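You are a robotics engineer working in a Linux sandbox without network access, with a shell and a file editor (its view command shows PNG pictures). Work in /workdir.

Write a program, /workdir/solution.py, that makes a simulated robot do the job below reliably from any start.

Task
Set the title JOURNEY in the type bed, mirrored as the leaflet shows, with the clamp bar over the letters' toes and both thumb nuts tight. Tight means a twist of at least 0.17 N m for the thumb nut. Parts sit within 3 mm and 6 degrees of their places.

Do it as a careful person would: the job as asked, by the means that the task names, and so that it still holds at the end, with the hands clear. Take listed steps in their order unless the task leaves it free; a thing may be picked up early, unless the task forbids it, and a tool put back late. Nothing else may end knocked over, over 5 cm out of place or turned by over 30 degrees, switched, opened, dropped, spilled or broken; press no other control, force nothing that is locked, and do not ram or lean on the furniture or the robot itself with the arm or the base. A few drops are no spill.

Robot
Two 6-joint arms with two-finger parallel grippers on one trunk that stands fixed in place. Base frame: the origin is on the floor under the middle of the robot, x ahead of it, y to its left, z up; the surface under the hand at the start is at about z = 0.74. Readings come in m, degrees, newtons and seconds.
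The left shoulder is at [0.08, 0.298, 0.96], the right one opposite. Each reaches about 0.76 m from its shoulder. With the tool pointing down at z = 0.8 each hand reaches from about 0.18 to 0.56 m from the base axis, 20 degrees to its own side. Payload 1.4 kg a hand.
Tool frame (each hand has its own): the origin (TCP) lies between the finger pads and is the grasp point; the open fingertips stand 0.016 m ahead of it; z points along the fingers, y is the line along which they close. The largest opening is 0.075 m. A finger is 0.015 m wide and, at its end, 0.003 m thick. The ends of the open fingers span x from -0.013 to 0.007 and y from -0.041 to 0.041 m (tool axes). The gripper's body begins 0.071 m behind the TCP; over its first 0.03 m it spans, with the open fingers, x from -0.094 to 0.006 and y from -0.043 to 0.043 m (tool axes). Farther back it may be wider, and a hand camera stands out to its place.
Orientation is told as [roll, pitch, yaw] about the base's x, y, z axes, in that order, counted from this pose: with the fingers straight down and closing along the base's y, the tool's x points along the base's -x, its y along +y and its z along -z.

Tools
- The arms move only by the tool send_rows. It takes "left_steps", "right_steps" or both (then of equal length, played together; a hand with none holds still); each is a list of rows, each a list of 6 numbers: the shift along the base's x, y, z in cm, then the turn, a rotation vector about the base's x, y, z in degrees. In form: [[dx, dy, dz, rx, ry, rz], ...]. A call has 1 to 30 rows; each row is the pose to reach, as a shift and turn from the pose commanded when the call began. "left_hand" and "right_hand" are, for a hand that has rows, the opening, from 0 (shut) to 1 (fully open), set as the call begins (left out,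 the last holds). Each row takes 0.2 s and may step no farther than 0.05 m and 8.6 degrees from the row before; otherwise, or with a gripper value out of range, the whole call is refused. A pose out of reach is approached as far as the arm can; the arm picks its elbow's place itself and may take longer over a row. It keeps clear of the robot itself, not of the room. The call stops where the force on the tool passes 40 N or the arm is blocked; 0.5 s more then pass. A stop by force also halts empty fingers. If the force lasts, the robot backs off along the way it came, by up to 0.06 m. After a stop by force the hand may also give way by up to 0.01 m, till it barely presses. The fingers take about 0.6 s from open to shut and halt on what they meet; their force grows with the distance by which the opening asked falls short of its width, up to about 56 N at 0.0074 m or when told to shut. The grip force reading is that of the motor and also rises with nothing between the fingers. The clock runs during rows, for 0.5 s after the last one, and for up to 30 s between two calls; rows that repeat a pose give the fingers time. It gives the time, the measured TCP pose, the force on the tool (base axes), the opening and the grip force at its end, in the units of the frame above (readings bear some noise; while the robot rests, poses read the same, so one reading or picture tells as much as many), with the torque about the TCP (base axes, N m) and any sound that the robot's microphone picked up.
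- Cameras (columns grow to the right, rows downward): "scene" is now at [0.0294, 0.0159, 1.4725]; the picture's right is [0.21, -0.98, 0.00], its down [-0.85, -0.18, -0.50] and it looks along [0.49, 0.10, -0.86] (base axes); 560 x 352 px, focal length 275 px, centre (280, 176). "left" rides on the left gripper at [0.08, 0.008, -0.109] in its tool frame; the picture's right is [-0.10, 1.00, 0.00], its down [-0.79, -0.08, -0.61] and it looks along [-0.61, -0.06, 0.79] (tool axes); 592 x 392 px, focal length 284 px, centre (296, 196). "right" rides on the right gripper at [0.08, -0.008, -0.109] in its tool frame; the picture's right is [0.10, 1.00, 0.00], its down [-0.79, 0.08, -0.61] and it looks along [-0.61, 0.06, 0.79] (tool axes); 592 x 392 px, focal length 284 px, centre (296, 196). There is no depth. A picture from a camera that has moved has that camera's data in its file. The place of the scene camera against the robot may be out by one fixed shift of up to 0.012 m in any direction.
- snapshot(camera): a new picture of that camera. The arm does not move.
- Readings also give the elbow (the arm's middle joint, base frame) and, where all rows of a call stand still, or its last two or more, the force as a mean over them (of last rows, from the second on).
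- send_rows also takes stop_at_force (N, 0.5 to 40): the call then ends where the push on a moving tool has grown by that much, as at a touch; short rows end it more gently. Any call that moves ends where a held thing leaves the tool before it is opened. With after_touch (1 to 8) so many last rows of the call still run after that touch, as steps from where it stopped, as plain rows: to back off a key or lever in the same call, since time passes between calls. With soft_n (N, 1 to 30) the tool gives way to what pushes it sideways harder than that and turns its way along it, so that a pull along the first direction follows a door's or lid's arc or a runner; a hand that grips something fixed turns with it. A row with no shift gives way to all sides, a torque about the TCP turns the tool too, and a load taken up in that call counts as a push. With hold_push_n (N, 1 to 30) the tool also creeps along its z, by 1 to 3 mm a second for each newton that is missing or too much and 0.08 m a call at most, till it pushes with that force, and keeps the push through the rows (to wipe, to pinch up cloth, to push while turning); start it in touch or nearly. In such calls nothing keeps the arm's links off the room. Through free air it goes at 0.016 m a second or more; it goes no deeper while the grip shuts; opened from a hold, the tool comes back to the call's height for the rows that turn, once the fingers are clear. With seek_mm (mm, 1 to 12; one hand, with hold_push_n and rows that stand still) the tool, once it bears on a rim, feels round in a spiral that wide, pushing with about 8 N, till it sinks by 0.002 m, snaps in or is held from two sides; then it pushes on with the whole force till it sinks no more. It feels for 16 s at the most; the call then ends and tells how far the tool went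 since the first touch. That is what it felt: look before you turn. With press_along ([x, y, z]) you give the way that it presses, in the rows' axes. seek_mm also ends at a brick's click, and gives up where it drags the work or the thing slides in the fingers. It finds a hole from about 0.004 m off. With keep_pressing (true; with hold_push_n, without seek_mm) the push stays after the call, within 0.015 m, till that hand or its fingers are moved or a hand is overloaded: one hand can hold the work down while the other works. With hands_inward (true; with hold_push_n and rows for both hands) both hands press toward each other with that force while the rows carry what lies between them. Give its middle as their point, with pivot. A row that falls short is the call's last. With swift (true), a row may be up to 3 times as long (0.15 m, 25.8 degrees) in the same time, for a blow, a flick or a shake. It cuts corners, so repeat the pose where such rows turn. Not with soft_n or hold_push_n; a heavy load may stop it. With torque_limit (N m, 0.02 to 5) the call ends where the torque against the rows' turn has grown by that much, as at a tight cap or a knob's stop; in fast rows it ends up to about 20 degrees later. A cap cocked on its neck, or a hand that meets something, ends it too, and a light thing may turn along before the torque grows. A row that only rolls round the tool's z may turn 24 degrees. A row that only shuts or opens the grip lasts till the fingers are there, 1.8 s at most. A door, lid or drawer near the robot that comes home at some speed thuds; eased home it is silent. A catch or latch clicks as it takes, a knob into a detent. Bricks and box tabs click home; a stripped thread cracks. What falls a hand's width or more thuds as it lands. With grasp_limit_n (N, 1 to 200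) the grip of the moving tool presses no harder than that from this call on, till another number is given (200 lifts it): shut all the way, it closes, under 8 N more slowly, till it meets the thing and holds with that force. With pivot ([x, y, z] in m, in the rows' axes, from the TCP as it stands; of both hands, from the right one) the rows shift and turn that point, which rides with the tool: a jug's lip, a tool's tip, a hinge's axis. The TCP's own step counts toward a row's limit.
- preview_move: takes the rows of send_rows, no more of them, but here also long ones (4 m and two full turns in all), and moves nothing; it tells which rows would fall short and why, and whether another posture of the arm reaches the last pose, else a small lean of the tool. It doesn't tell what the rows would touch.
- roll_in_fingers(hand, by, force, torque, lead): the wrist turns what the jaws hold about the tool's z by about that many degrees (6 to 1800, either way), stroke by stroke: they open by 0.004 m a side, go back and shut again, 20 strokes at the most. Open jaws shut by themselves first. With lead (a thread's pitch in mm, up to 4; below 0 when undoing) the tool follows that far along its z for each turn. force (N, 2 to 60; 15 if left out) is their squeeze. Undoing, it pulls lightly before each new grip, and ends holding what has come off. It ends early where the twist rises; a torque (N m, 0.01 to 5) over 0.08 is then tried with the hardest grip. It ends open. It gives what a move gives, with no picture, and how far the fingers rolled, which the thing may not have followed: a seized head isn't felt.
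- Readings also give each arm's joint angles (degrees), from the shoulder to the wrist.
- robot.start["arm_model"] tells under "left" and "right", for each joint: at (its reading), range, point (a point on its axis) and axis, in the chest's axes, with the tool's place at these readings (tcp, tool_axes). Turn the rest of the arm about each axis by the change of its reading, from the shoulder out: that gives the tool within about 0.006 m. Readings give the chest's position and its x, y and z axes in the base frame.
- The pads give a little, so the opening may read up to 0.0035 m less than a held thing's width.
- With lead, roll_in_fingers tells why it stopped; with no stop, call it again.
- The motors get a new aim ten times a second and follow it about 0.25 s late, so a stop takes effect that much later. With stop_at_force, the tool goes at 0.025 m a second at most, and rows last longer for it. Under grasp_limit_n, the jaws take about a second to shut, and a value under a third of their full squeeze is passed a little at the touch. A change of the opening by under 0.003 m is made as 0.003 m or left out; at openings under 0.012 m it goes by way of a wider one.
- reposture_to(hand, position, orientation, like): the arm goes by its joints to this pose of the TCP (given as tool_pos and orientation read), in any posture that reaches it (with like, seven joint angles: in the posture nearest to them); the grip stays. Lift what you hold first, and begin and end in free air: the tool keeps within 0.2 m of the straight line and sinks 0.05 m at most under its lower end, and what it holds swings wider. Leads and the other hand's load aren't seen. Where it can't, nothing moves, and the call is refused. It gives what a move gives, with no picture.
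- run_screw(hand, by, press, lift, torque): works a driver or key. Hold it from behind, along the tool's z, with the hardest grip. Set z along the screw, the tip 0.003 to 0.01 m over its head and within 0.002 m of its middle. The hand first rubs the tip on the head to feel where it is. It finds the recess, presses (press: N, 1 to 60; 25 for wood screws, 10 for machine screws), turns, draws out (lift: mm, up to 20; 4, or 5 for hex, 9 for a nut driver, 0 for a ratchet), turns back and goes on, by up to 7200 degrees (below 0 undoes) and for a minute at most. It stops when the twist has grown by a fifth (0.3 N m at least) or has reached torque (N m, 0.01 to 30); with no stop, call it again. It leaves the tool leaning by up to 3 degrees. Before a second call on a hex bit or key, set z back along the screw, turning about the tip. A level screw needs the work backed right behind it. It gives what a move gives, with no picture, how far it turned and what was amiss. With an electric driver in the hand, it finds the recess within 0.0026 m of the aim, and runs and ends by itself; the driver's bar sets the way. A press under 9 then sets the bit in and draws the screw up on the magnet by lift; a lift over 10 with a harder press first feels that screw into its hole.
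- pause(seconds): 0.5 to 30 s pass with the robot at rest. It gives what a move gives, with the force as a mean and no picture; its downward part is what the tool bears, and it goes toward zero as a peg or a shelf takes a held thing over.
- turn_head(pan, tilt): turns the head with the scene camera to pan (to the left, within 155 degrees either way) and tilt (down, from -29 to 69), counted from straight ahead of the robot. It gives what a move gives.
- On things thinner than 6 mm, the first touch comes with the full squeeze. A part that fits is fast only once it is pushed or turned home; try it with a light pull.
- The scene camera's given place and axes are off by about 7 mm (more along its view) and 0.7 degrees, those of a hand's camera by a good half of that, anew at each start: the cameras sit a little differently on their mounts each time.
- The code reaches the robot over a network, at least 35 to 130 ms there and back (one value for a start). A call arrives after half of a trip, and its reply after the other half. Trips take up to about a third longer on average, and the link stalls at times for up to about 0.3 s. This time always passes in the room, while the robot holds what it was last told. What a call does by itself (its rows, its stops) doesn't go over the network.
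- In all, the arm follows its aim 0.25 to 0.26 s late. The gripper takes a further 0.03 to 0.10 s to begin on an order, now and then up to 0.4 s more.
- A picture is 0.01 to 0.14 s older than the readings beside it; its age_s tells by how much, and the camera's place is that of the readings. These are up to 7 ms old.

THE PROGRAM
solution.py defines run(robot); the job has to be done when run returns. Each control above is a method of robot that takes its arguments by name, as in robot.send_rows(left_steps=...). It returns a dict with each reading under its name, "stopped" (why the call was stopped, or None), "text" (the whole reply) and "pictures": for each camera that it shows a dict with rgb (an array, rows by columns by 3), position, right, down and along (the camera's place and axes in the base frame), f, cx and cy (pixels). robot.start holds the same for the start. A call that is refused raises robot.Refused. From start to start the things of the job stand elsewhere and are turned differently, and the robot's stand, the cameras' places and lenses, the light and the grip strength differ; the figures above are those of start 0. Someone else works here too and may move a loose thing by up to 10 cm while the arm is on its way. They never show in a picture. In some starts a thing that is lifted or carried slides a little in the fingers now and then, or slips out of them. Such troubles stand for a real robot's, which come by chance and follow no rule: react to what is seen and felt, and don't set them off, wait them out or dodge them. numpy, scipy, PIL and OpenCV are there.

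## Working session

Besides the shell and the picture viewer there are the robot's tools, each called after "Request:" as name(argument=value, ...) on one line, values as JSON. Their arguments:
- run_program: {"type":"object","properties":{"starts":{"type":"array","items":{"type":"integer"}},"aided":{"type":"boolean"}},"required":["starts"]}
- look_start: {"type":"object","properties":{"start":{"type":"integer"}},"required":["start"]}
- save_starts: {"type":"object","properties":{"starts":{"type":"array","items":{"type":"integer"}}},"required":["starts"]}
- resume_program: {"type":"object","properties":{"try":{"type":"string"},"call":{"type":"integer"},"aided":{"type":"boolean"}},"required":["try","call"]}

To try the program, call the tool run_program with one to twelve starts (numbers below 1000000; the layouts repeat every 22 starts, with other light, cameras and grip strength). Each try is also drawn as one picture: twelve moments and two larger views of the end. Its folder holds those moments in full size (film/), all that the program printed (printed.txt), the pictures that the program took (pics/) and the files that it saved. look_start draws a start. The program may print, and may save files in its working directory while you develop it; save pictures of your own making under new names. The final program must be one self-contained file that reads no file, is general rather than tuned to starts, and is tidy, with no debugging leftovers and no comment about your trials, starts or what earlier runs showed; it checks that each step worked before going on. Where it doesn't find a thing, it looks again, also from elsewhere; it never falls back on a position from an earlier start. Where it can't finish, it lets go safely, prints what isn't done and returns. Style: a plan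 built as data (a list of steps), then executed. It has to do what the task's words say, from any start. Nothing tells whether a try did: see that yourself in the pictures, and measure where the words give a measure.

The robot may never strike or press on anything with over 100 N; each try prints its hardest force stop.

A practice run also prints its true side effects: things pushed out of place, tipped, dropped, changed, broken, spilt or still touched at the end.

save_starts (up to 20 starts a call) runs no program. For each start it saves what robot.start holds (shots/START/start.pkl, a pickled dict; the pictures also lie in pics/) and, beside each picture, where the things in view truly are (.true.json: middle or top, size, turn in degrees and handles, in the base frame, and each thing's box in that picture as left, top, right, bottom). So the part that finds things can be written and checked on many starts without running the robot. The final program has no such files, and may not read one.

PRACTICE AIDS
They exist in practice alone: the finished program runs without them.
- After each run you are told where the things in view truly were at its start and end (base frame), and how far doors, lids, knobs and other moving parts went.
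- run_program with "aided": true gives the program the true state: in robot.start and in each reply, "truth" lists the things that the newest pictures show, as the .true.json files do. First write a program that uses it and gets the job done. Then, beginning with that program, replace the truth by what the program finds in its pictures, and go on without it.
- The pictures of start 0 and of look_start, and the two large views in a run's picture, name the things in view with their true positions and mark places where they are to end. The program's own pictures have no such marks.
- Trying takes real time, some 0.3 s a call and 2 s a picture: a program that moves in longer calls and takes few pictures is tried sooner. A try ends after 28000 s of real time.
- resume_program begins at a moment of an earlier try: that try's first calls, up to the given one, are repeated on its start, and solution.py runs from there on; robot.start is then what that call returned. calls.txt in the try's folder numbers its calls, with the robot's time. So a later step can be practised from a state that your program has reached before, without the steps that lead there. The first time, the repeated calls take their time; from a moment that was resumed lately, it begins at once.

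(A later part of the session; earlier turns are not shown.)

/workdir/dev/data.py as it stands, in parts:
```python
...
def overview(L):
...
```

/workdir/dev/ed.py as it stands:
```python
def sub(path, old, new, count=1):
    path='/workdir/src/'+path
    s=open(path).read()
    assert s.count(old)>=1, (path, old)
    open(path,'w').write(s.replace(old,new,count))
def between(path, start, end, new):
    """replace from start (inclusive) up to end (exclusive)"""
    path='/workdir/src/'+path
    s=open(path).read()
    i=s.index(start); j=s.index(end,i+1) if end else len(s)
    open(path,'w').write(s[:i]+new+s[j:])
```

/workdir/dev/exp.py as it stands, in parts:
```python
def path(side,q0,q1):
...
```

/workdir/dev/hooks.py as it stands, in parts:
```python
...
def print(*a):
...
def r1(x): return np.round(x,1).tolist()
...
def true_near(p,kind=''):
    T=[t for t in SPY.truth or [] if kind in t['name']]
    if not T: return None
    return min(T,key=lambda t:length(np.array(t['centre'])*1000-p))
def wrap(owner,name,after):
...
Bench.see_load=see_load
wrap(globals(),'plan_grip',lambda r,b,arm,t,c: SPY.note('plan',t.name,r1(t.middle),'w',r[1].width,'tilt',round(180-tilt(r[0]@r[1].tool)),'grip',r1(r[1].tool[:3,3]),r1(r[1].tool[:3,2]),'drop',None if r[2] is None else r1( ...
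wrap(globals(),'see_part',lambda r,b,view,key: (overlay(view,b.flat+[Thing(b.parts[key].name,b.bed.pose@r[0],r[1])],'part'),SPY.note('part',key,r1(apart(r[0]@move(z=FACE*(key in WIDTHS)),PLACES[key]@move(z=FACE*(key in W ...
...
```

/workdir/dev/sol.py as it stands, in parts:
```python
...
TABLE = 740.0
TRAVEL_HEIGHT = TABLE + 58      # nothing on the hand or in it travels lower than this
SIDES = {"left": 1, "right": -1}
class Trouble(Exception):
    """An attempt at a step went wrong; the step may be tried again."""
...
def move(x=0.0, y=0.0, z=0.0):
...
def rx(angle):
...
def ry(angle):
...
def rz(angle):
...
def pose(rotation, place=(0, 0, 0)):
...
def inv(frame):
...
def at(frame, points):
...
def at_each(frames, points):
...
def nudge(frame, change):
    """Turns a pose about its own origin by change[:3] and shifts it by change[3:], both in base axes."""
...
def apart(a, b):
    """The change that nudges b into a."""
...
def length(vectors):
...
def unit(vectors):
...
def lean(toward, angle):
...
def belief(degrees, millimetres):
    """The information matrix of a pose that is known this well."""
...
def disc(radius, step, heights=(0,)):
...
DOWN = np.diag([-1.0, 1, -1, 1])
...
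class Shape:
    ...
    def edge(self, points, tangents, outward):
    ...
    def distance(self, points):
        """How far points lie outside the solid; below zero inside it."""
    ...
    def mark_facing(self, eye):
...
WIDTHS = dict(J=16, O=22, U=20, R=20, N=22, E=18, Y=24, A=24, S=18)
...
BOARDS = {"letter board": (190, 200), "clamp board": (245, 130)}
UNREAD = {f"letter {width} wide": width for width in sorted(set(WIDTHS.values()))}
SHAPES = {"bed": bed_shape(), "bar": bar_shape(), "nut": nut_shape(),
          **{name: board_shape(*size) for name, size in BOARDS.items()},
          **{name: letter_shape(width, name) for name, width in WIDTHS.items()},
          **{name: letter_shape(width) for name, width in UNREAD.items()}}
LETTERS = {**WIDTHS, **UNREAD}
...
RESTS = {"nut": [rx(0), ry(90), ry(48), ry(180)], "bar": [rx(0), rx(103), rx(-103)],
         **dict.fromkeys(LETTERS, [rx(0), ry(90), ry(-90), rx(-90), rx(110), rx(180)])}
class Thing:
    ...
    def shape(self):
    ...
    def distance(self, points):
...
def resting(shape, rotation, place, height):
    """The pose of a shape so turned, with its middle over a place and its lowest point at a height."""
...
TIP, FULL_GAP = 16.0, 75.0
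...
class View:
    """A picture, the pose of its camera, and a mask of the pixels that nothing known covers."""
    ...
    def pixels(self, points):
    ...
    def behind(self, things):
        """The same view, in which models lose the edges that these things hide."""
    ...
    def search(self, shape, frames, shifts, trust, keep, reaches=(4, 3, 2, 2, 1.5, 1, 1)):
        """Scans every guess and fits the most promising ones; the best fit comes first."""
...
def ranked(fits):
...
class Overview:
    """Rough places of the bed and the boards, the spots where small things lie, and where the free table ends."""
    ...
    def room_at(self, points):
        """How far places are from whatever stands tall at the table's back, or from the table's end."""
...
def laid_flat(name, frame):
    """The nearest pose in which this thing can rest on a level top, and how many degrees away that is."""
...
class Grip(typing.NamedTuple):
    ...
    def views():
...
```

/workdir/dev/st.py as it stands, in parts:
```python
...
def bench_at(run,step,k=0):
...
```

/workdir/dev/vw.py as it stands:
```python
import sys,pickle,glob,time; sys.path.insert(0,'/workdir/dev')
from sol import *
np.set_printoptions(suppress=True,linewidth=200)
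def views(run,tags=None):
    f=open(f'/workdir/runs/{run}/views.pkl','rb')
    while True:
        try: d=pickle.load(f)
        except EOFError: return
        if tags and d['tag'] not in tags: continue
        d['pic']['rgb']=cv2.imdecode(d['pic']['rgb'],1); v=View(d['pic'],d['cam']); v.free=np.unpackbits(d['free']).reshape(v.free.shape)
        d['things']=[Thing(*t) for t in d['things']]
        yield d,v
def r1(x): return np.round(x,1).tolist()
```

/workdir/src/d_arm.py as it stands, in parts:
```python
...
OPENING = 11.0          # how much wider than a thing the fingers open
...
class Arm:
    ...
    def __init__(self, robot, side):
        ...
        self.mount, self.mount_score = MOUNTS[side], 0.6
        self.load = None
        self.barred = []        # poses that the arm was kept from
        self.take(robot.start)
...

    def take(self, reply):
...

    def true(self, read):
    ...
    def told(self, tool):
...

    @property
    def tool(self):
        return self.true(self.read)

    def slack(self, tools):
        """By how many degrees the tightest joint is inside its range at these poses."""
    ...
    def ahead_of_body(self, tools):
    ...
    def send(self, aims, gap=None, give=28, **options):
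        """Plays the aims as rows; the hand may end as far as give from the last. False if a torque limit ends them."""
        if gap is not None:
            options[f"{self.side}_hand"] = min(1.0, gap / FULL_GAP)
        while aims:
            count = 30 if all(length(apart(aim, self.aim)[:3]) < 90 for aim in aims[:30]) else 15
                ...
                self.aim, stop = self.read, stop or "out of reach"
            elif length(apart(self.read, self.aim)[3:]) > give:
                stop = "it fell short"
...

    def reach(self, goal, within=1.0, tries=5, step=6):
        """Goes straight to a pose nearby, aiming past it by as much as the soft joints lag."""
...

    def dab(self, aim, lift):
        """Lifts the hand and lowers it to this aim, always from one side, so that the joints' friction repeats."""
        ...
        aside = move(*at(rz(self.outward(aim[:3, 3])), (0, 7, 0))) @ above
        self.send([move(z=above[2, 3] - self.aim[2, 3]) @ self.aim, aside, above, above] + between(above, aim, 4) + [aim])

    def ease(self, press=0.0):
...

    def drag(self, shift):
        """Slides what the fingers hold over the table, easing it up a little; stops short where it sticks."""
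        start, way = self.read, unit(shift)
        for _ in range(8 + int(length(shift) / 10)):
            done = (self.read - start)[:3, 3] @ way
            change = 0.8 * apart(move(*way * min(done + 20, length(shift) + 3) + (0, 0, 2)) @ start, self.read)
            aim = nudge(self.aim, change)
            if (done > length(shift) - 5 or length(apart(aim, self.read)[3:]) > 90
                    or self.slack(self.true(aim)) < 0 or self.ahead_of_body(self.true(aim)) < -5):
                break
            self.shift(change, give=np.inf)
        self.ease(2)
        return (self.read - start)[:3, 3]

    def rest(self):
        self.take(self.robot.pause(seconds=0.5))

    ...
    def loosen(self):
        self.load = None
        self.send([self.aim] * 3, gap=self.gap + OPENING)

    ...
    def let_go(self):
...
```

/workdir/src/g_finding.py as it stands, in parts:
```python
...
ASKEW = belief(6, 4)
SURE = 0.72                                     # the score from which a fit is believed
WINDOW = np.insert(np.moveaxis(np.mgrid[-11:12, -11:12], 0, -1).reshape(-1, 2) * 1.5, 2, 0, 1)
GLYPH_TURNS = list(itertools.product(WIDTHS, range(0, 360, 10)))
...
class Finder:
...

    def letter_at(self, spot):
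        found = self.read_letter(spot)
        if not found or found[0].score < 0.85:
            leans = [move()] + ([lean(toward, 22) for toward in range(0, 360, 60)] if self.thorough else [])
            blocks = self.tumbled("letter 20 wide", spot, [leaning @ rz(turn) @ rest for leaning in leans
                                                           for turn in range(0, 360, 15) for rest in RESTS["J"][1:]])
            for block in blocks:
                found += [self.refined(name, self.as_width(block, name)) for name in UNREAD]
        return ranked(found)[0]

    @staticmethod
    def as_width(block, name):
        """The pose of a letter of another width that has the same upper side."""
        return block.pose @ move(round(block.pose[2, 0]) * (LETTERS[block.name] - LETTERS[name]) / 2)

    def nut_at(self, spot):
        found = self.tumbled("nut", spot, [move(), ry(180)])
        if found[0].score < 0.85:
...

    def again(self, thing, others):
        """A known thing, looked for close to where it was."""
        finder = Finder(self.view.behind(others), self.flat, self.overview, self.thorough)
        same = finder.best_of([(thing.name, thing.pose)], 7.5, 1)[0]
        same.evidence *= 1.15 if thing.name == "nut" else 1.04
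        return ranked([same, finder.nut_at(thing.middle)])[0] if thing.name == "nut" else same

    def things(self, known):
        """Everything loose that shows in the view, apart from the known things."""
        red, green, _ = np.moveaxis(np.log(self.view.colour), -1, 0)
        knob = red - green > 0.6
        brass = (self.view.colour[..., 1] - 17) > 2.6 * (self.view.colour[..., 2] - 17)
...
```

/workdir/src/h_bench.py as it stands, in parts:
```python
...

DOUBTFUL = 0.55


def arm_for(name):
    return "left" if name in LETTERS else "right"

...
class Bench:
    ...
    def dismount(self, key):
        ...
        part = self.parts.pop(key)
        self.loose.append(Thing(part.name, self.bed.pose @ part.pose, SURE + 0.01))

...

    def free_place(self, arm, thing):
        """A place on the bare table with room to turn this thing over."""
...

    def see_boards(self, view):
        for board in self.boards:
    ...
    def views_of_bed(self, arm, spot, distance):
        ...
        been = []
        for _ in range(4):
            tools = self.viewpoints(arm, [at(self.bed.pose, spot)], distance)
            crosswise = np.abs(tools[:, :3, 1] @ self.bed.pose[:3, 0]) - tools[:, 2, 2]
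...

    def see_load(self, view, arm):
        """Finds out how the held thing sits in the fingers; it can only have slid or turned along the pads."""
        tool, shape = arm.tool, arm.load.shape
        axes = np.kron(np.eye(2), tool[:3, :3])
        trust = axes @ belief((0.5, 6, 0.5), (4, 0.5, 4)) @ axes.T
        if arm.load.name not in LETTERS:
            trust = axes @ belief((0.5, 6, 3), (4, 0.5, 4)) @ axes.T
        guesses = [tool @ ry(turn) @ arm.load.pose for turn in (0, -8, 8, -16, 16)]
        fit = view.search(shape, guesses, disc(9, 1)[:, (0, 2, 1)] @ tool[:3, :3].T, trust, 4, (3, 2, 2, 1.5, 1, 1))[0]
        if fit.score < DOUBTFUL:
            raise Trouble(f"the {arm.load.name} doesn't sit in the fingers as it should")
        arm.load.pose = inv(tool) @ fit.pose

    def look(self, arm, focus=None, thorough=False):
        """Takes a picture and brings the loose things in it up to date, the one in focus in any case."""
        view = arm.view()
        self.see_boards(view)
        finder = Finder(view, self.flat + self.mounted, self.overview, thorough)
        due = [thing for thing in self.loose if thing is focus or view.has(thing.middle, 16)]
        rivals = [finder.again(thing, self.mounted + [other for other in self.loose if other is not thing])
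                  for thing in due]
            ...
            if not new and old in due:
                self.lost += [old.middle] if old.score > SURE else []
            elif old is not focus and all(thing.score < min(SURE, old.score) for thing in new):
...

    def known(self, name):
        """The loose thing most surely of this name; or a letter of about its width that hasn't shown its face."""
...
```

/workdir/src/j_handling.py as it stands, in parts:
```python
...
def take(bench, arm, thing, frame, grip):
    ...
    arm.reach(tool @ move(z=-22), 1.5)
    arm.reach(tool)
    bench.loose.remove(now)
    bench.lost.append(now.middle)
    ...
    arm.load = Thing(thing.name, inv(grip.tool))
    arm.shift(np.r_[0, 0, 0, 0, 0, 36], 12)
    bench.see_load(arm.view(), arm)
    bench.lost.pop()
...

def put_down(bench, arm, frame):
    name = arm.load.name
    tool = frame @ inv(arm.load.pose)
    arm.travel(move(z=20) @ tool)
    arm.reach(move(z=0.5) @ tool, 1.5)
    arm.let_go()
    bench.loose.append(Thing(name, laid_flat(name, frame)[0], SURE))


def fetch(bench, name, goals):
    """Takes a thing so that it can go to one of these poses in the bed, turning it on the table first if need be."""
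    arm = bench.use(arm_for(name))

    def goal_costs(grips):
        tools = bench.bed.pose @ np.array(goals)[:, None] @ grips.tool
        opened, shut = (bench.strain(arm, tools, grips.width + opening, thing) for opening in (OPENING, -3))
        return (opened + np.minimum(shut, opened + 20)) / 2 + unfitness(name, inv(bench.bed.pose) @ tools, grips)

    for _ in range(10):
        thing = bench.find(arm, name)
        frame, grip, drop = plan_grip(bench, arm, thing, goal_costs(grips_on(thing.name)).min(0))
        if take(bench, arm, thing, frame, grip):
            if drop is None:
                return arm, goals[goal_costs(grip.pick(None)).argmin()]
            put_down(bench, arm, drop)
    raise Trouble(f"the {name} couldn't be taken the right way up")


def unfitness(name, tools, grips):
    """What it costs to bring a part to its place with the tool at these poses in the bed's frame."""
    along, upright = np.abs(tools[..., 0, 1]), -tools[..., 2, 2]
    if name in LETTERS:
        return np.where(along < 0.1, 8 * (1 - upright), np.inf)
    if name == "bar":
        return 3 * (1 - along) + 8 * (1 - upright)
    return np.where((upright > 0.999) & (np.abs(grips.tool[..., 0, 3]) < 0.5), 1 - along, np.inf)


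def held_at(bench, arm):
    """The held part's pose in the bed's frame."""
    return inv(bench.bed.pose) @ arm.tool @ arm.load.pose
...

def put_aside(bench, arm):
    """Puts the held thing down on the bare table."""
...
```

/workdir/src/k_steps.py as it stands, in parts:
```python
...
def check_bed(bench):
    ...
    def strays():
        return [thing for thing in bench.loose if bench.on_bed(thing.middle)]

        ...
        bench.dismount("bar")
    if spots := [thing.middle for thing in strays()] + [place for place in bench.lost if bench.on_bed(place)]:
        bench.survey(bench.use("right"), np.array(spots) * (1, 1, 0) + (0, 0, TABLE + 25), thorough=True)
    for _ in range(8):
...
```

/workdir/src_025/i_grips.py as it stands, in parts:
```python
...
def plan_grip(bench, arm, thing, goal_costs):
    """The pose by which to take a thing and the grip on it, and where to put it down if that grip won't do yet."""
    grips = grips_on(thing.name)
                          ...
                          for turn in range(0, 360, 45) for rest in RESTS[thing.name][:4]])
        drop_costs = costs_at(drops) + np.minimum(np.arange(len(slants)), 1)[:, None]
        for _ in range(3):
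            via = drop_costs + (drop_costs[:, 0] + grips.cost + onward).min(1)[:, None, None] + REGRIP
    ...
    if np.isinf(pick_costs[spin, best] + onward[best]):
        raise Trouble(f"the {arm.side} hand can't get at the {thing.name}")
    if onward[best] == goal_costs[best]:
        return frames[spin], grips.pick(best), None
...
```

```bash
cd /workdir && grep -n "# look\|# plan\|STEP\|PRINT" runs/028_start75/trace.txt | cut -c1-260 | head -40
```

```text
1:   # STEP 0 find the type bed
48:   # STEP 1 find the parts
53:   # look 
57:   # look bar:0.81@[554, -352, 763]/0 nut:0.87@[476, -453, 759]/0 nut:0.77@[443, -280, 754]/90
61:   # look bar:1.03@[558, -352, 763]/0
64:   # look nut:0.83@[447, -281, 753]/90 18:0.67@[589, -278, 758]/180 18:0.63@[586, -317, 759]/180
70:   # look N:1.01@[370, 210, 751]/0 S:0.86@[541, 254, 758]/0 A:0.90@[479, 135, 759]/0 E:0.89@[540, 155, 756]/0 J:0.79@[481, 235, 756]/0
74:   # look S:0.94@[540, 256, 759]/0 R:0.82@[657, 219, 754]/24 24:0.88@[493, 320, 753]/90 20:0.81@[563, 315, 751]/90
77:   # look E:0.96@[539, 154, 757]/0 S:0.96@[541, 254, 759]/0 J:0.94@[480, 235, 758]/0 Y:0.81@[606, 90, 755]/23 20:0.78@[564, 312, 749]/90 22:0.75@[494, 317, 752]/90
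80:   # look E:0.86@[541, 158, 759]/0 S:0.90@[544, 257, 760]/0 R:0.94@[661, 220, 752]/23
83:   # look R:0.96@[658, 216, 752]/24 A:0.91@[479, 133, 761]/0 E:0.94@[538, 155, 756]/0 J:0.86@[479, 235, 757]/0
84:   # STEP 2 draw the bed within reach
112:   # STEP 3 have the bed in order
113:   # STEP 4 set the J
116:   # plan J [478.8, 235.1, 756.9] w 26.0 tilt 0 grip [0.0, 0.0, 31.2] [0.0, 0.0, -1.0] drop None
119:   # look 22:0.75@[494, 317, 752]/90 A:0.93@[478, 134, 760]/0 E:0.93@[539, 155, 757]/0 J:0.89@[480, 235, 757]/0 Y:0.81@[606, 91, 754]/24 S:0.81@[540, 254, 758]/0 20:0.84@[564, 312, 749]/90
176:   # STEP 5 set the O
177:   # plan letter 22 wide [494.5, 316.9, 752.2] w 26.0 tilt 30 grip [12.4, -0.0, 20.8] [-0.9, 0.0, -0.5] drop [317.0, 146.8, 742.7]
182:   # look R:0.96@[658, 216, 752]/24 S:0.90@[540, 256, 759]/0 20:0.83@[563, 315, 750]/90 22:0.88@[494, 319, 751]/90
208:   # plan letter 20 wide [563.0, 314.8, 749.9] w 32.0 tilt 0 grip [12.0, -3.0, 4.6] [-1.0, 0.0, -0.0] drop [287.0, 204.5, 750.0]
212:   # look R:0.96@[658, 216, 752]/24 S:0.87@[542, 257, 758]/0 22:0.83@[565, 317, 749]/90
213:   # plan letter 22 wide [565.2, 316.7, 748.8] w 26.0 tilt 0 grip [13.0, -0.0, 13.2] [-1.0, 0.0, 0.0] drop [278.0, 205.7, 751.0]
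218:   # look S:0.93@[542, 257, 759]/0 22:0.77@[565, 317, 747]/89
241:   # plan letter 22 wide [320.0, 144.0, 753.8] w 22.0 tilt 0 grip [0.0, 3.0, 22.2] [0.0, 0.0, -1.0] drop [317.0, 144.0, 740.0]
245:   # look O:0.99@[318, 146, 752]/0 N:0.94@[370, 209, 749]/0 20:0.81@[283, 215, 750]/90
246:   # plan O [317.7, 146.1, 752.3] w 26.0 tilt 0 grip [0.0, 0.0, 31.2] [0.0, 0.0, -1.0] drop None
249:   # look A:0.96@[479, 133, 757]/1 O:1.07@[318, 146, 751]/0 N:0.89@[370, 208, 749]/0
304:   # STEP 6 set the U
305:   # plan letter 20 wide [282.7, 215.0, 749.8] w 26.0 tilt 30 grip [12.4, -0.0, 20.8] [-0.9, 0.0, -0.5] drop [317.0, 146.8, 742.4]
309:   # look E:0.93@[539, 155, 757]/0 A:0.92@[476, 134, 759]/1 20:0.87@[280, 215, 751]/90
333:   # plan letter 20 wide [320.0, 144.0, 753.6] w 20.0 tilt 0 grip [0.0, 3.0, 22.2] [0.0, 0.0, -1.0] drop [317.0, 144.0, 740.0]
338:   # look U:0.94@[316, 150, 752]/0 N:0.88@[370, 208, 749]/0
339:   # plan U [315.7, 150.1, 752.2] w 26.0 tilt 0 grip [0.0, 0.0, 31.2] [0.0, 0.0, -1.0] drop None
342:   # look A:1.01@[479, 133, 757]/1 U:1.03@[317, 151, 751]/0 N:0.86@[370, 208, 749]/1
389:   # STEP 7 set the R
390:   # plan R [657.9, 216.4, 751.6] w 20.0 tilt 36 grip [-0.0, -13.0, 17.8] [0.0, 0.9, -0.5] drop [320.0, 143.9, 743.1]
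394:   # look R:0.76@[660, 219, 754]/25
412:   # plan R [320.0, 144.0, 755.0] w 26.0 tilt 10 grip [3.6, -0.0, 30.9] [-0.2, 0.0, -1.0] drop None
416:   # look R:0.90@[320, 150, 750]/0 N:0.92@[372, 209, 748]/0
473:   # STEP 8 set the Y
```

```bash
cd /workdir && sed -n '473,500p' runs/028_start75/trace.txt | cut -c1-220; python3 - <<'E'
import sys; sys.path.insert(0,'/workdir/dev')
from st import *
b=bench_at('028_start75',8)
for t in b.loose: print(t.name, r1(t.middle), round(t.score,2))
print(b.lost)
E
```

```text
   # STEP 8 set the Y
   # plan Y [605.8, 90.5, 754.0] w 26.0 tilt 45 grip [11.2, -0.0, 28.3] [-0.6, 0.0, -0.8] drop None
325 send_rows 13r[20.99, 13.79, 0.29, 12.23, -32.11, 33.51] left_hand=0.493 [0.5666, 0.0524, 0.8378] [-1.3, 0.8, -0.4] 0.0364 
326 send_rows 3r[0.01, -0.01, -2.86, -0.0, -0.0, 0.0] [0.567, 0.053, 0.8092] [0.1, -0.4, 0.4] 0.0364 
327 snapshot camera=left 
   # look Y:0.56@[609, 94, 756]/25
   # PRINT Trying to set the Y: the left hand can't get at the letter 18 wide.
328 pause seconds=0.5 [0.2199, -0.5302, 0.9501] [-0.1, 0.3, -0.2] 0.0187 
329 send_rows 1r[0.02, -0.13, 0.29, -0.44, 0.1, -0.24] [0.5672, 0.0515, 0.8102] [-2.2, 3.0, -0.5] 0.0364 
330 pause seconds=0.5 [0.2199, -0.5302, 0.9501] [0.3, 0.7, 0.2] 0.0187 
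331 send_rows 1r[-0.01, -0.02, 0.01, -0.19, 0.23, 0.1] [0.2199, -0.5302, 0.9501] [0.1, 0.5, 0.1] 0.0187 
   # STEP 3 have the bed in order
332 send_rows 30r[-34.69, 47.68, 14.11, -40.2, 25.59, 59.77] [0.2205, 0.5309, 0.9497] [0.6, -0.6, 0.4] 0.0364 
333 send_rows 1r[0.0, 0.0, 0.0, 0.0, 0.0, 0.0] [0.2206, 0.5309, 0.9497] [0.7, 0.7, 0.7] 0.0364 
334 send_rows 15r[18.69, 25.44, -6.97, 1.4, 0.66, 69.11] [0.4044, -0.2763, 0.8816] [-2.4, -1.0, -0.6] 0.0187 
335 send_rows 10r[-5.77, 22.28, -5.4, 0.37, 0.86, 42.52] [0.349, -0.0531, 0.8276] [0.0, 0.2, 0.1] 0.0187 
336 snapshot camera=right 
   # bed True 0.69 [382.0, -70.1, 741.3] 142.14 0.27 ([0.378, -0.072, 0.758], 141.0) 
   # part J [-2.2, -0.4, -0.4, 0.2, 0.7, 0.8] 0.81
   # part O [-1.5, -0.8, -0.3, -0.3, 1.2, 2.0] 0.8
   # part U [-1.6, 0.3, 0.4, -0.7, 1.6, 2.9] 0.83
   # part R [-2.4, 0.3, 0.9, -2.4, -0.3, -1.1] 0.92
   # STEP 8 set the Y
337 send_rows 15r[1.71, -35.12, 8.36, -0.68, -1.23, -69.16] [0.3677, -0.4028, 0.9066] [-0.7, 1.3, -0.5] 0.0187 
338 send_rows 10r[-14.63, -12.58, 4.0, -0.77, -0.29, -42.57] [0.2209, -0.53, 0.9481] [0.2, 0.0, 0.0] 0.0187 
   # PRINT Trying to set the Y: the left hand can't get at the letter 18 wide.
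339 pause seconds=0.5 [0.2209, -0.5301, 0.9482] [0.0, -1.3, -0.3] 0.0187 
340 send_rows 1r[0.03, 0.07, -0.03, -0.01, 0.14, 0.1] [0.2202, 0.5304, 0.9497] [0.2, -0.8, -0.2] 0.0364 
nut [476.1, -452.8, 758.9] 0.87
bar [557.8, -352.3, 763.0] 1.03
nut [447.5, -280.5, 752.8] 0.83
letter 18 wide [588.7, -277.9, 757.9] 0.67
letter 18 wide [585.7, -317.5, 758.9] 0.63
E [538.7, 155.1, 756.8] 0.93
Y [605.8, 90.5, 754.0] 0.81
S [541.7, 257.4, 758.9] 0.93
A [478.8, 133.0, 757.3] 1.01
N [371.5, 209.1, 747.9] 0.92
[]
```

```bash
cd /workdir && cp -r src src_028 && python3 - <<'E'
import sys; sys.path.insert(0,'/workdir/dev')
from ed import *
# ---- arm
sub('d_arm.py','''        if gap is not None:
            options[f"{self.side}_hand"] = min(1.0, gap / FULL_GAP)
''','''        if gap is not None:
            options[f"{self.side}_hand"], self.load = min(1.0, gap / FULL_GAP), None
''')
sub('d_arm.py','''        self.load = None
        self.send([self.aim] * 3, gap=self.gap + OPENING)''','''        self.send([self.aim] * 3, gap=self.gap + OPENING)''')
between('d_arm.py','    def reach(self','    def dab(','''    def reach(self, goal, within=1.0):
        """Goes straight to a pose nearby, aiming past it by as much as the soft joints lag; tells if it got near."""
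        for _ in range(5):
            miss = apart(self.told(goal), self.read)
            if max(length(miss[3:] * (1, 1, 0.7)), length(miss[:3])) < within or length(self.lag) > 11:
                break
            self.shift(miss * (1 if length(miss[3:]) > 5 else 0.7))
        return length(apart(self.told(goal), self.read)[3:]) < 8

    def touch_down(self):
        """Lowers the hand till it, or what it holds, rests on something."""
        free = self.lag[2]
        while self.lag[2] > free - 6 and self.tool[2, 3] > TABLE:
            self.shift(np.r_[0, 0, 0, 0, 0, -7], 4)
        self.ease(1)

''')
sub('d_arm.py','''    def slack(self, tools):''','''    @property
    def lag(self):
        return apart(self.aim, self.read)[3:]

    def slack(self, tools):''')
sub('d_arm.py','''elif length(apart(self.read, self.aim)[3:]) > give:''','''elif length(self.lag) > give:''')
sub('d_arm.py','''        self.send([move(z=above[2, 3] - self.aim[2, 3]) @ self.aim, aside, above, above] + between(above, aim, 4) + [aim])
''','''        lifted = move(z=above[2, 3] - self.aim[2, 3]) @ self.aim
        self.send([lifted, aside, above, above] + between(above, aim, 4) + [aim])
''')
between('d_arm.py','    def drag(self','    def rest(','''    def drag(self, shift):
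        """Slides what the fingers hold over the table, easing it up the more it sticks; gives how far it came."""
        start, way = self.read, unit(shift)
        for _ in range(14 + int(length(shift) / 10)):
            done = (self.read - start)[:3, 3] @ way
            ahead = way * min(done + 20, length(shift) + 3) + (0, 0, 2 + max(0, length(self.lag) - 40) / 15)
            change = 0.8 * apart(move(*ahead) @ start, self.read)
            aim = nudge(self.aim, change)
            if (done > length(shift) - 5 or length(apart(aim, self.read)[3:]) > 130
                    or self.slack(self.true(aim)) < 0 or self.ahead_of_body(self.true(aim)) < -5):
                break
            self.shift(change, give=np.inf)
        self.ease(self.read[2, 3] - start[2, 3] + 1)
        return (self.read - start)[:3, 3]

''')
# ---- finding
between('g_finding.py','    def letter_at(','    def nut_at(','''    def letter_at(self, spot):
        found = self.read_letter(spot)
        if not found or found[0].score < 0.85:
            leans = [move()] + ([lean(toward, 22) for toward in range(0, 360, 60)] if self.thorough else [])
            blocks = self.tumbled("letter 20 wide", spot, [leaning @ rz(turn) @ rest for leaning in leans
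                                                           for turn in range(0, 360, 15) for rest in RESTS["J"][1:]])
            found += [thing for block in blocks for thing in self.readings(block)]
        return ranked(found)[0]

    def readings(self, block):
        """What an unread letter may be: one of any width, or if its face shows, of any name."""
        shows = SHAPES["O"].mark_facing(at(inv(block.pose), self.view.eye))
        upper_side = round(block.pose[2, 0]) / 2
        return [self.refined(name, block.pose @ move(upper_side * (LETTERS[block.name] - LETTERS[name])))
                for name in (LETTERS if shows else UNREAD)]

''')
between('g_finding.py','    def again(','    def things(','''    def again(self, thing, others):
        """A known thing, looked for close to where it was; it stays believed if it shows there at all."""
        finder = Finder(self.view.behind(others), self.flat, self.overview, self.thorough)
        same = finder.best_of([(thing.name, thing.pose)], 7.5, 1)[0]
        same.evidence *= 1.15 if thing.name == "nut" else 1.04
        if same.score > DOUBTFUL and thing.score >= SURE:
            same.score = max(same.score, SURE)
        rivals = [finder.nut_at(thing.middle)] if thing.name == "nut" else []
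        return ranked([same] + (finder.readings(same) if thing.name in UNREAD else rivals))[0]

''')
sub('g_finding.py','''SURE = 0.72                                     # the score from which a fit is believed
''','''DOUBTFUL, SURE = 0.55, 0.72                     # the scores from which a fit is noted, and believed
''')
sub('h_bench.py','''
DOUBTFUL = 0.55


def arm_for''','''
def arm_for''')
sub('h_bench.py','SURE + 0.01))','SURE))')
sub('h_bench.py','if old.score > SURE else','if old.score >= SURE else')
between('h_bench.py','    def see_load(','    def look(','''    def see_load(self, view, arm):
        """Finds out how the held thing sits in the fingers: it can slide and turn along the pads, or roll if round."""
        def best(turns, rocks, spins):
            guesses = [tool @ ry(turn) @ rx(rock) @ load.pose @ rz(spin)
                       for turn in turns for rock in rocks for spin in spins]
            shifts = disc(9, 1)[:, (0, 2, 1)] @ tool[:3, :3].T
            return view.search(load.shape, guesses, shifts, trust, 4, (3, 2, 2, 1.5, 1, 1))[0]

        tool, load = arm.tool, arm.load
        axes = np.kron(np.eye(2), tool[:3, :3])
        trust = axes @ belief({"bar": (1, 6, 3), "nut": (0.5, 6, 3)}.get(load.name, (0.5, 6, 0.5)), (4, 0.5, 4)) @ axes.T
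        fit = best((0, -8, 8, -16, 16), [0], [0])
        if fit.score < SURE - 0.05:
            rolls = ((-3, 0, 3), range(-21, 22, 3)) if load.name == "bar" else ([0], [0])
            fit = ranked([fit, best(range(-40, 41, 8), *rolls)])[0]
        if fit.score < DOUBTFUL:
            raise Trouble(f"the {load.name} doesn't sit in the fingers as it should")
        load.pose = inv(tool) @ fit.pose

''')
between('h_bench.py','    def known(',None,'''    def known(self, name, least=SURE):
        """Loose things of this name, the surest first; then letters that haven't shown their face, by their width."""
        def doubt(thing):
            return -thing.score if thing.name == name else abs(UNREAD[thing.name] - WIDTHS[name]) / 20 + 2 - thing.score
        names = [name, *UNREAD] if name in WIDTHS else [name]
        return sorted((thing for thing in self.loose if thing.name in names and thing.score >= least), key=doubt)

    def find(self, arm, name):
        """What may be this thing: looks where it is in doubt, where something went missing, then all over."""
        def found():
            return bool(self.known(name))

        named = [thing for thing in self.loose if thing.name == name]
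        if all(thing.score < SURE for thing in named):
            self.survey(arm, np.array([thing.middle for thing in named]), thorough=True)
        while self.lost and not found():
            place = self.lost.pop()
            for radius in (40, 120):
                self.survey(arm, disc(radius, 40) + (*place[:2], TABLE + 14), found, radius < 100)
        for thorough in (False, True):
            if not found():
                spots = Overview(self.scene_picture(), self.scene_error).spots
                self.survey(self.use(arm.side), spots[SIDES[arm.side] * spots[:, 1] > -160], found, thorough)
        if not self.known(name, 0.62):
            raise Trouble(f"the {name} is not to be seen")
        return self.known(name) or self.known(name, 0.62)
''')
E
grep -n "plan_grip" -r src
```

```text
src/j_handling.py:48:        frame, grip, drop = plan_grip(bench, arm, thing, goal_costs(grips_on(thing.name)).min(0))
src/j_handling.py:146:    frame, grip, _ = plan_grip(bench, arm, thing, np.zeros(len(grips_on(thing.name).cost)))
src/i_grips.py:52:def plan_grip(bench, arm, thing, goal_costs):
```

```bash
cd /workdir && python3 - <<'E'
import re,glob,json,numpy as np
np.set_printoptions(suppress=True,precision=1)
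for f in sorted(glob.glob('runs/0[12]*/trace.txt')):
    L=[];beds=[];step=0
    for l in open(f):
        m=re.search(r'reach miss (\[.*?\]) lag (\[.*?\])',l)
        if m:
            a,b=map(np.array,map(json.loads,m.groups()))
            if np.linalg.norm(a[3:])<1.5: L.append(b[3:])
        m=re.search(r'STEP (\d+)',l)
        if m: step=max(step,int(m.group(1)))
        m=re.search(r'# bed True [\d.]+ (\[.*?\])',l)
        if m and step>2: beds.append(json.loads(m.group(1)))
    if len(L)>20:
        L=np.array(L);n=np.linalg.norm(L,axis=1)
        print(f[5:-10],len(L),'lag max',np.sort(n)[-3:],'z',L[:,2].min(),L[:,2].max(),'bed ptp',np.ptp(beds,axis=0) if beds else '')
E
```

```text
018_start44 39 lag max [3.2 3.4 3.6] z -3.4 2.1 bed ptp [3.4 3.5 2. ]
018_start45 36 lag max [ 3.3  3.8 19.3] z -6.3 2.8 bed ptp [3.4 2.4 1.2]
018_start46 37 lag max [3.6 3.6 6.6] z -3.3 5.6 bed ptp [3.  6.6 3.6]
018_start47 62 lag max [3.7 3.8 4.8] z -3.3 3.9 bed ptp [5.8 3.3 1.1]
022_start44 43 lag max [4.2 4.3 4.4] z -3.4 4.0 bed ptp [5.9 4.  3.4]
025_start67 61 lag max [13.3 16.6 17.6] z -12.4 3.0 bed ptp [4.4 2.7 1.5]
025_start70 62 lag max [3.9 5.2 5.5] z -3.5 5.4 bed ptp [5.5 7.1 3. ]
025_start71 60 lag max [3.7 4.7 4.8] z -4.3 4.7 bed ptp [2.9 3.6 2.9]
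025_start72 59 lag max [5.  5.4 5.4] z -4.6 4.7 bed ptp [2.7 3.6 4.4]
025_start73 31 lag max [3.6 3.6 4.2] z -3.4 3.9 bed ptp [5.1 2.4 2.4]
025_start74 27 lag max [3.1 3.4 3.5] z -3.3 0.7 bed ptp [4.1 5.2 3.1]
028_start67 72 lag max [3.3 3.4 3.8] z -3.2 3.5 bed ptp [13.2  5.   6.6]
028_start71 60 lag max [3.6 3.7 3.9] z -3.5 2.9 bed ptp [2.7 3.7 3.1]
028_start72 61 lag max [3.7 3.8 4.5] z -3.3 3.6 bed ptp [ 4.7 11.7  3.9]
028_start73 23 lag max [3.6 3.7 4.4] z -3.4 4.3 bed ptp [2.4 1.9 3.6]
028_start74 53 lag max [3.8 4.2 5.9] z -4.6 3.8 bed ptp [8.8 9.5 2.9]
028_start75 29 lag max [3.2 3.5 3.5] z -3.1 2.4 bed ptp [5.1 6.3 3. ]
```

```bash
cd /workdir && ls shots | head -50 | tr '\n' ' '; python3 - <<'E'
import json,glob
for d in sorted(glob.glob('/workdir/shots/*'),key=lambda s:int(s.split('/')[-1]) if s.split('/')[-1].isdigit() else 0)[:23]:
    fs=glob.glob(d+'/**/*scene*.true.json',recursive=True)
    if not fs: continue
    t=json.load(open(fs[0]))
    t=t if isinstance(t,list) else t.get('things',t)
    if d.endswith('/0'): print(t[:2])
    print(d.split('/')[-1],[(x['name'].replace('letter','').replace('type','').strip()[:9],x.get('tilt') or round(x['size'][2]*1000)) for x in t if x['name'][-2:] in (' A',' S') or 'spare' in x['name']])
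E
```

```text
0 1 10 11 12 13 14 15 16 17 18 19 2 20 21 22 23 3 4 5 6 7 8 9 [{'name': 'type bed', 'centre': [0.434, 0.05, 0.758], 'size': [0.234, 0.084, 0.036], 'yaw': -65.0, 'tilt': 0, 'foot_top_z': [0.74, 0.776], 'box': [257, 169, 329, 206]}, {'name': 'wood letter', 'centre': [0.388, 0.272, 0.756], 'size': [0.016, 0.032, 0.023], 'yaw': 68.0, 'tilt': 22, 'foot_top_z': [0.74, 0.773], 'box': [216, 178, 229, 189]}]
0 [('spare', 23), ('spare', 23)]
1 [('spare', 23), ('spare', 23)]
2 [('spare', 23), ('spare', 23)]
3 [('spare', 23), ('spare', 23)]
4 [('spare', 23), ('spare', 23)]
5 [('spare', 23), ('spare', 23)]
6 [('spare', 23), ('spare', 23)]
7 [('spare', 23), ('spare', 23)]
8 [('spare', 23), ('spare', 23)]
9 [('spare', 23), ('spare', 23)]
10 [('spare', 23), ('spare', 23)]
11 [('spare', 23), ('spare', 23)]
12 [('spare', 23), ('spare', 23)]
13 [('spare', 23), ('spare', 23)]
14 [('spare', 23), ('spare', 23)]
15 [('spare', 23), ('spare', 23)]
16 [('spare', 23), ('spare', 23)]
17 [('spare', 23), ('spare', 23)]
18 [('spare', 23), ('spare', 23)]
19 [('spare', 23), ('spare', 23)]
20 [('spare', 23), ('spare', 23)]
21 [('spare', 23), ('spare', 23)]
22 [('spare', 23), ('spare', 23)]
```

```bash
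cd /workdir && python3 - <<'E'
import sys; sys.path.insert(0,'/workdir/dev')
from ed import *
between('d_arm.py','    def reach(self','    def touch_down(','''    def reach(self, goal, within=1.0):
        """Goes straight to a pose nearby, aiming past it by as much as the soft joints lag; tells if it got near."""
        for _ in range(5):
            miss = apart(self.told(goal), self.read)
            if length(miss[3:] * (1, 1, 0.7)) < within and length(miss[:3]) < within:
                break
            self.shift(miss * (1 if length(miss[3:]) > 5 else 0.7))
            if length(self.lag) > 11:
                self.ease()
                break
        return length(apart(self.told(goal), self.read)[3:]) < 8

''')
between('h_bench.py','    def free_place(','    def see_boards(','''    def room(self, places, without=None):
        """How far places on the table are from everything else, and from the table's edge."""
        places = places * (1, 1, 0) + (0, 0, TABLE + 4)
        return np.min([other.distance(places) for other in self.flat + self.loose if other is not without]
                      + [self.overview.room_at(places), places[..., 0] - 170], 0)

    def free_place(self, arm, thing):
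        """A place on the bare table with room to turn this thing over."""
        places = np.array(list(itertools.product(range(260, 480, 12), range(-60, 500, 12), [TABLE])))
        places[:, 1] *= SIDES[arm.side]
        handy = length(places - (340, 170 * SIDES[arm.side], TABLE))
        return places[(np.minimum(self.room(places, thing), 40 + thing.shape.radius) - 0.15 * handy).argmax()]

''')
sub('i_grips.py','''    """The pose by which to take a thing and the grip on it, and where to put it down if that grip won't do yet."""''',
'''    """The pose by which to take a thing, the grip, and where to put it down if that grip won't do yet; or None."""''')
sub('i_grips.py','''        raise Trouble(f"the {arm.side} hand can't get at the {thing.name}")
''','''        return None
''')
sub('i_grips.py','''        drop_costs = costs_at(drops) + np.minimum(np.arange(len(slants)), 1)[:, None]
''','''        drop_costs = costs_at(drops) + (bench.cramp(thing, drops) + (np.arange(len(slants)) > 0))[..., None]
''')
sub('h_bench.py','''    def see_boards(''','''    def cramp(self, thing, frames):
        """What it costs to put a thing down at these poses, for the things that it would come near."""
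        return np.maximum(0, 8 - self.room(at_each(frames, thing.shape.points[::5]), thing).min(-1)) / 2

    def see_boards(''')
sub('j_handling.py','''    arm.reach(tool)
    bench.loose.remove(now)''','''    if not arm.reach(tool):
        raise Trouble(f"something keeps the fingers from the {thing.name}")
    bench.loose.remove(now)''')
sub('j_handling.py','''    arm.shift(np.r_[0, 0, 0, 0, 0, 36], 12)
''','''    arm.follow([move(z=36) @ arm.tool], 12)
''')
between('j_handling.py','def put_down(','def unfitness(','''def put_down(bench, arm, frame):
    name, tool = arm.load.name, frame @ inv(arm.load.pose)
    arm.travel(move(z=20) @ tool)
    arm.reach(move(z=4) @ tool, 2)
    arm.touch_down()
    arm.let_go()
    bench.loose.append(Thing(name, laid_flat(name, frame)[0], SURE))


def put_aside(bench, arm):
    """Puts the held thing down on the bare table, flat if the hand allows."""
    arm.follow([arm.raised(arm.tool)], 15)
    load, place = arm.load, bench.free_place(arm, arm.load)
    ways = [laid_flat(load.name, tool @ load.pose)[0] for tool in (arm.tool, DOWN)] + [DOWN @ load.pose]
    drops = np.array([resting(load.shape, rz(turn) @ way, place, TABLE) for way in ways for turn in range(0, 360, 15)])
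    tools = drops @ inv(load.pose)
    costs = np.minimum(bench.strain(arm, tools, arm.gap + OPENING) + np.repeat((0, 2, 10), len(drops) // 3),
                       arm.strain(tools) + 200 + 100 * tools[:, 2, 2])
    put_down(bench, arm, drops[(costs + bench.cramp(load, drops)).argmin()])


def clear_away(bench, thing):
    """Takes a thing by any grip, with whichever hand can get at it, and puts it on the bare table."""
    for side in sorted(SIDES, key=lambda side: side != arm_for(thing.name)):
        if plan := plan_grip(bench, bench.arms[side], thing, 0 * grips_on(thing.name).cost):
            arm = bench.use(side)
            if take(bench, arm, thing, *plan[:2]):
                put_aside(bench, arm)
            return
    thing.score = DOUBTFUL
    raise Trouble(f"neither hand can get at the {thing.name}")


def fetch(bench, name, goals):
    """Takes a thing so that it can go to one of these poses in the bed, turning it on the table first if need be."""
    def goal_costs(grips, thing):
        tools = bench.bed.pose @ np.array(goals)[:, None] @ grips.tool
        opened, shut = (bench.strain(arm, tools, grips.width + opening, thing) for opening in (OPENING, -3))
        return (opened + np.minimum(shut, opened + 20)) / 2 + unfitness(name, inv(bench.bed.pose) @ tools, grips)

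    for _ in range(10):
        arm = bench.use(arm_for(name))
        things = bench.find(arm, name)
        for thing in things:
            costs = goal_costs(grips_on(thing.name), thing).min(0)
            if np.isinf(costs).all():
                raise Trouble(f"the {arm.side} hand can't get to the place for the {name}")
            if plan := plan_grip(bench, arm, thing, costs):
                break
        else:
            clear_away(bench, things[0])
            continue
        frame, grip, drop = plan
        if take(bench, arm, thing, frame, grip):
            if drop is None:
                return arm, goals[goal_costs(grip.pick(None), thing).argmin()]
            put_down(bench, arm, drop)
    raise Trouble(f"the {name} couldn't be taken the right way up")


''')
s=open('/workdir/src/j_handling.py').read()
i=s.rindex('def put_aside(')
open('/workdir/src/j_handling.py','w').write(s[:i]+'''def withdraw(bench, arm, on_the_spot):
    """Eases a hand, puts down what it still holds, and brings it up clear of the table."""
    arm.rest()
    arm.ease()
    if arm.load and arm.gap > 8 and not on_the_spot:
        put_aside(bench, arm)
    elif arm.load or arm.tool[2, 3] < TRAVEL_HEIGHT:
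        bench.lost += [arm.tool[:3, 3]] if arm.load else []
        if arm.load and arm.gap > 8:
            arm.touch_down()
        arm.let_go()


def recover(bench):
    for arm in bench.arms.values():
        for attempt in range(4):
            try:
                withdraw(bench, arm, attempt > 1)
                break
            except (Trouble, bench.robot.Refused) as trouble:
                print(f"Withdrawing: {trouble}.")
''')
sub('k_steps.py','''    for _ in range(4):
        strains = working_strain(''','''    for _ in range(7):
        strains = working_strain(''')
sub('k_steps.py','''for thing in bench.loose if bench.on_bed(thing.middle)]''','''for thing in bench.loose if bench.on_bed(thing.middle) and thing.score > 0.65]''')
sub('k_steps.py','''    if spots := [thing.middle for thing in strays()] + [place for place in bench.lost if bench.on_bed(place)]:
''','''    if spots := [place for place in [thing.middle for thing in bench.loose] + bench.lost if bench.on_bed(place)]:
''')
E
sed -i "s/wrap(globals(),'plan_grip',lambda r,b,arm,t,c: SPY.note('plan'/wrap(globals(),'plan_grip',lambda r,b,arm,t,c: SPY.note('plan',t.name,'NONE') if r is None else SPY.note('plan'/" dev/hooks.py
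./build.sh dev/hooks.py /tmp/opt.py; python3 -c "
import sys; sys.path.insert(0,'dev'); import sol"; awk 'length>120{print FILENAME": "FNR}' src/*.py; cat /tmp/t1.py
```

```text
src/h_bench.py: 144
import sys; sys.path.insert(0,'/workdir/dev')
from st import *
run=sys.argv[1]; b=bench_at(run,99)
for d,v in views(run,['look']):
    if d['n'] in map(int,sys.argv[2:]):
        flat=[t for t in d['things'] if t.name=='bed' or t.name in BOARDS]; mounted=[t for t in d['things'] if t.score==0 and t not in flat]
        for th in (False,True):
            t0=time.time()
            print(d['n'],th,[(t.name,round(t.score,2),r1(t.middle),round(tilt(t.pose))) for t in Finder(v,flat+mounted,b.overview,th).things(mounted)],round(time.time()-t0,1))
```

```bash
cd /workdir && python3 - <<'E'
import sys; sys.path.insert(0,'/workdir/dev')
from ed import *
sub('h_bench.py','''        trust = axes @ belief({"bar": (1, 6, 3), "nut": (0.5, 6, 3)}.get(load.name, (0.5, 6, 0.5)), (4, 0.5, 4)) @ axes.T
''','''        play = {"bar": (1, 6, 3), "nut": (0.5, 6, 3)}.get(load.name, (0.5, 6, 0.5))
        trust = axes @ belief(play, (4, 0.5, 4)) @ axes.T
''')
E
./build.sh dev/hooks.py /tmp/opt.py; export OMP_NUM_THREADS=1; python3 /tmp/t1.py 028_start73 260 283; python3 /tmp/t1.py 028_start75 327; cat > /tmp/t2.py <<'E'
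import sys; sys.path.insert(0,'/workdir/dev')
from st import *
run=sys.argv[1]; b=bench_at(run,99)
for d,v in views(run,['load']):
    if d['n'] in map(int,sys.argv[2:]):
        t=d['things'][-1]
        class A: pass
        a=A(); a.tool=v.camera@inv(b.arms[arm_for(t.name)].mount); a.load=Thing(t.name,inv(a.tool)@t.pose); old=a.load.pose
        s0=View.search
        def s(self,*x,**k):
            r=s0(self,*x,**k); print('  ',round(r[0].score,2),round(r[0].evidence)); return r
        View.search=s; t0=time.time()
        try: b.see_load(v,a)
        except Trouble as e: print(e)
        View.search=s0
        print(d['n'],t.name,r1(apart(a.load.pose,old)),round(time.time()-t0,1))
E
python3 /tmp/t2.py 028_start74 465 468 495 501
```

```text
260 False [('letter 22 wide', np.float64(0.88), [539.4, 90.9, 749.9], 90), ('N', np.float64(0.96), [395.2, 177.3, 750.4], 1), ('A', np.float64(0.94), [481.3, 139.8, 759.7], 1), ('E', np.float64(0.94), [641.7, 141.9, 757.9], 1)] 0.7
260 True [('letter 22 wide', np.float64(0.88), [539.4, 90.9, 749.9], 90), ('N', np.float64(0.96), [395.2, 177.3, 750.4], 1), ('A', np.float64(0.94), [481.3, 139.8, 759.7], 1), ('E', np.float64(0.94), [641.7, 141.9, 757.9], 1)] 0.8
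283 False [] 0.1
283 True [] 0.1
327 False [] 0.1
327 True [] 0.1
   0.85 475
465 bar [-0.0, 0.0, -0.0, 0.0, -0.0, -0.0] 0.1
   0.34 -67
   0.77 389
468 bar [1.5, -2.8, 3.8, -0.5, -0.0, 2.4] 0.6
   0.86 463
495 bar [0.0, 0.0, 0.0, 0.0, 0.0, 0.0] 0.1
   0.27 -131
   0.75 274
501 bar [1.6, -20.1, -14.6, -5.4, 0.4, 3.1] 0.6
```

```bash
cd /workdir && cat > /tmp/t3.py <<'E'
import sys; sys.path.insert(0,'/workdir/dev')
from st import *
run=sys.argv[1]; b=bench_at(run,99)
for d,v in views(run,['look']):
    if d['n'] in map(int,sys.argv[2:]):
        flat=[t for t in d['things'] if t.name=='bed' or t.name in BOARDS]; mounted=[t for t in d['things'] if t.score==0 and t not in flat]
        loose=[t for t in d['things'] if t.score>0]
        t=min(loose,key=lambda t:length(v.pixels(t.middle)-(296,150)))
        t0=time.time(); n=Finder(v,flat+mounted,b.overview).again(t,mounted+[o for o in loose if o is not t])
        print(d['n'],t.name,round(t.score,2),'->',n.name,round(n.score,2),r1(apart(n.pose,t.pose)),round(time.time()-t0,1))
E
export OMP_NUM_THREADS=1; python3 /tmp/t3.py 028_start73 260 283;  python3 /tmp/t3.py 028_start75 327
```

```text
260 letter 18 wide 0.87 -> letter 18 wide 0.87 [0.0, 0.0, -0.0, 0.0, 0.0, 0.0] 0.1
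283 letter 18 wide 0.68 -> R 0.99 [0.3, 0.1, 0.9, 0.2, -1.1, -1.2] 0.2
327 Y 0.56 -> Y 0.89 [-1.2, -3.7, -0.9, 1.8, -0.5, 0.7] 0.1
```

```bash
cd /workdir && python3 - <<'E'
import sys; sys.path.insert(0,'/workdir/dev')
from ed import *
sub('g_finding.py','''        same.evidence *= 1.15''','''        if same.score < SURE:
            nods = [nudge(thing.pose, change) for change in 5 * np.r_[np.eye(3, 6), -np.eye(3, 6)]]
            same = finder.best_of([(thing.name, frame) for frame in [same.pose] + nods], 7.5, 7)[0]
        same.evidence *= 1.15''')
E
./build.sh dev/hooks.py /tmp/opt.py; export OMP_NUM_THREADS=1;python3 /tmp/t3.py 028_start75 327
```

```text
327 Y 0.56 -> Y 0.89 [-1.2, -3.7, -0.9, 1.8, -0.5, 0.7] 0.1
```

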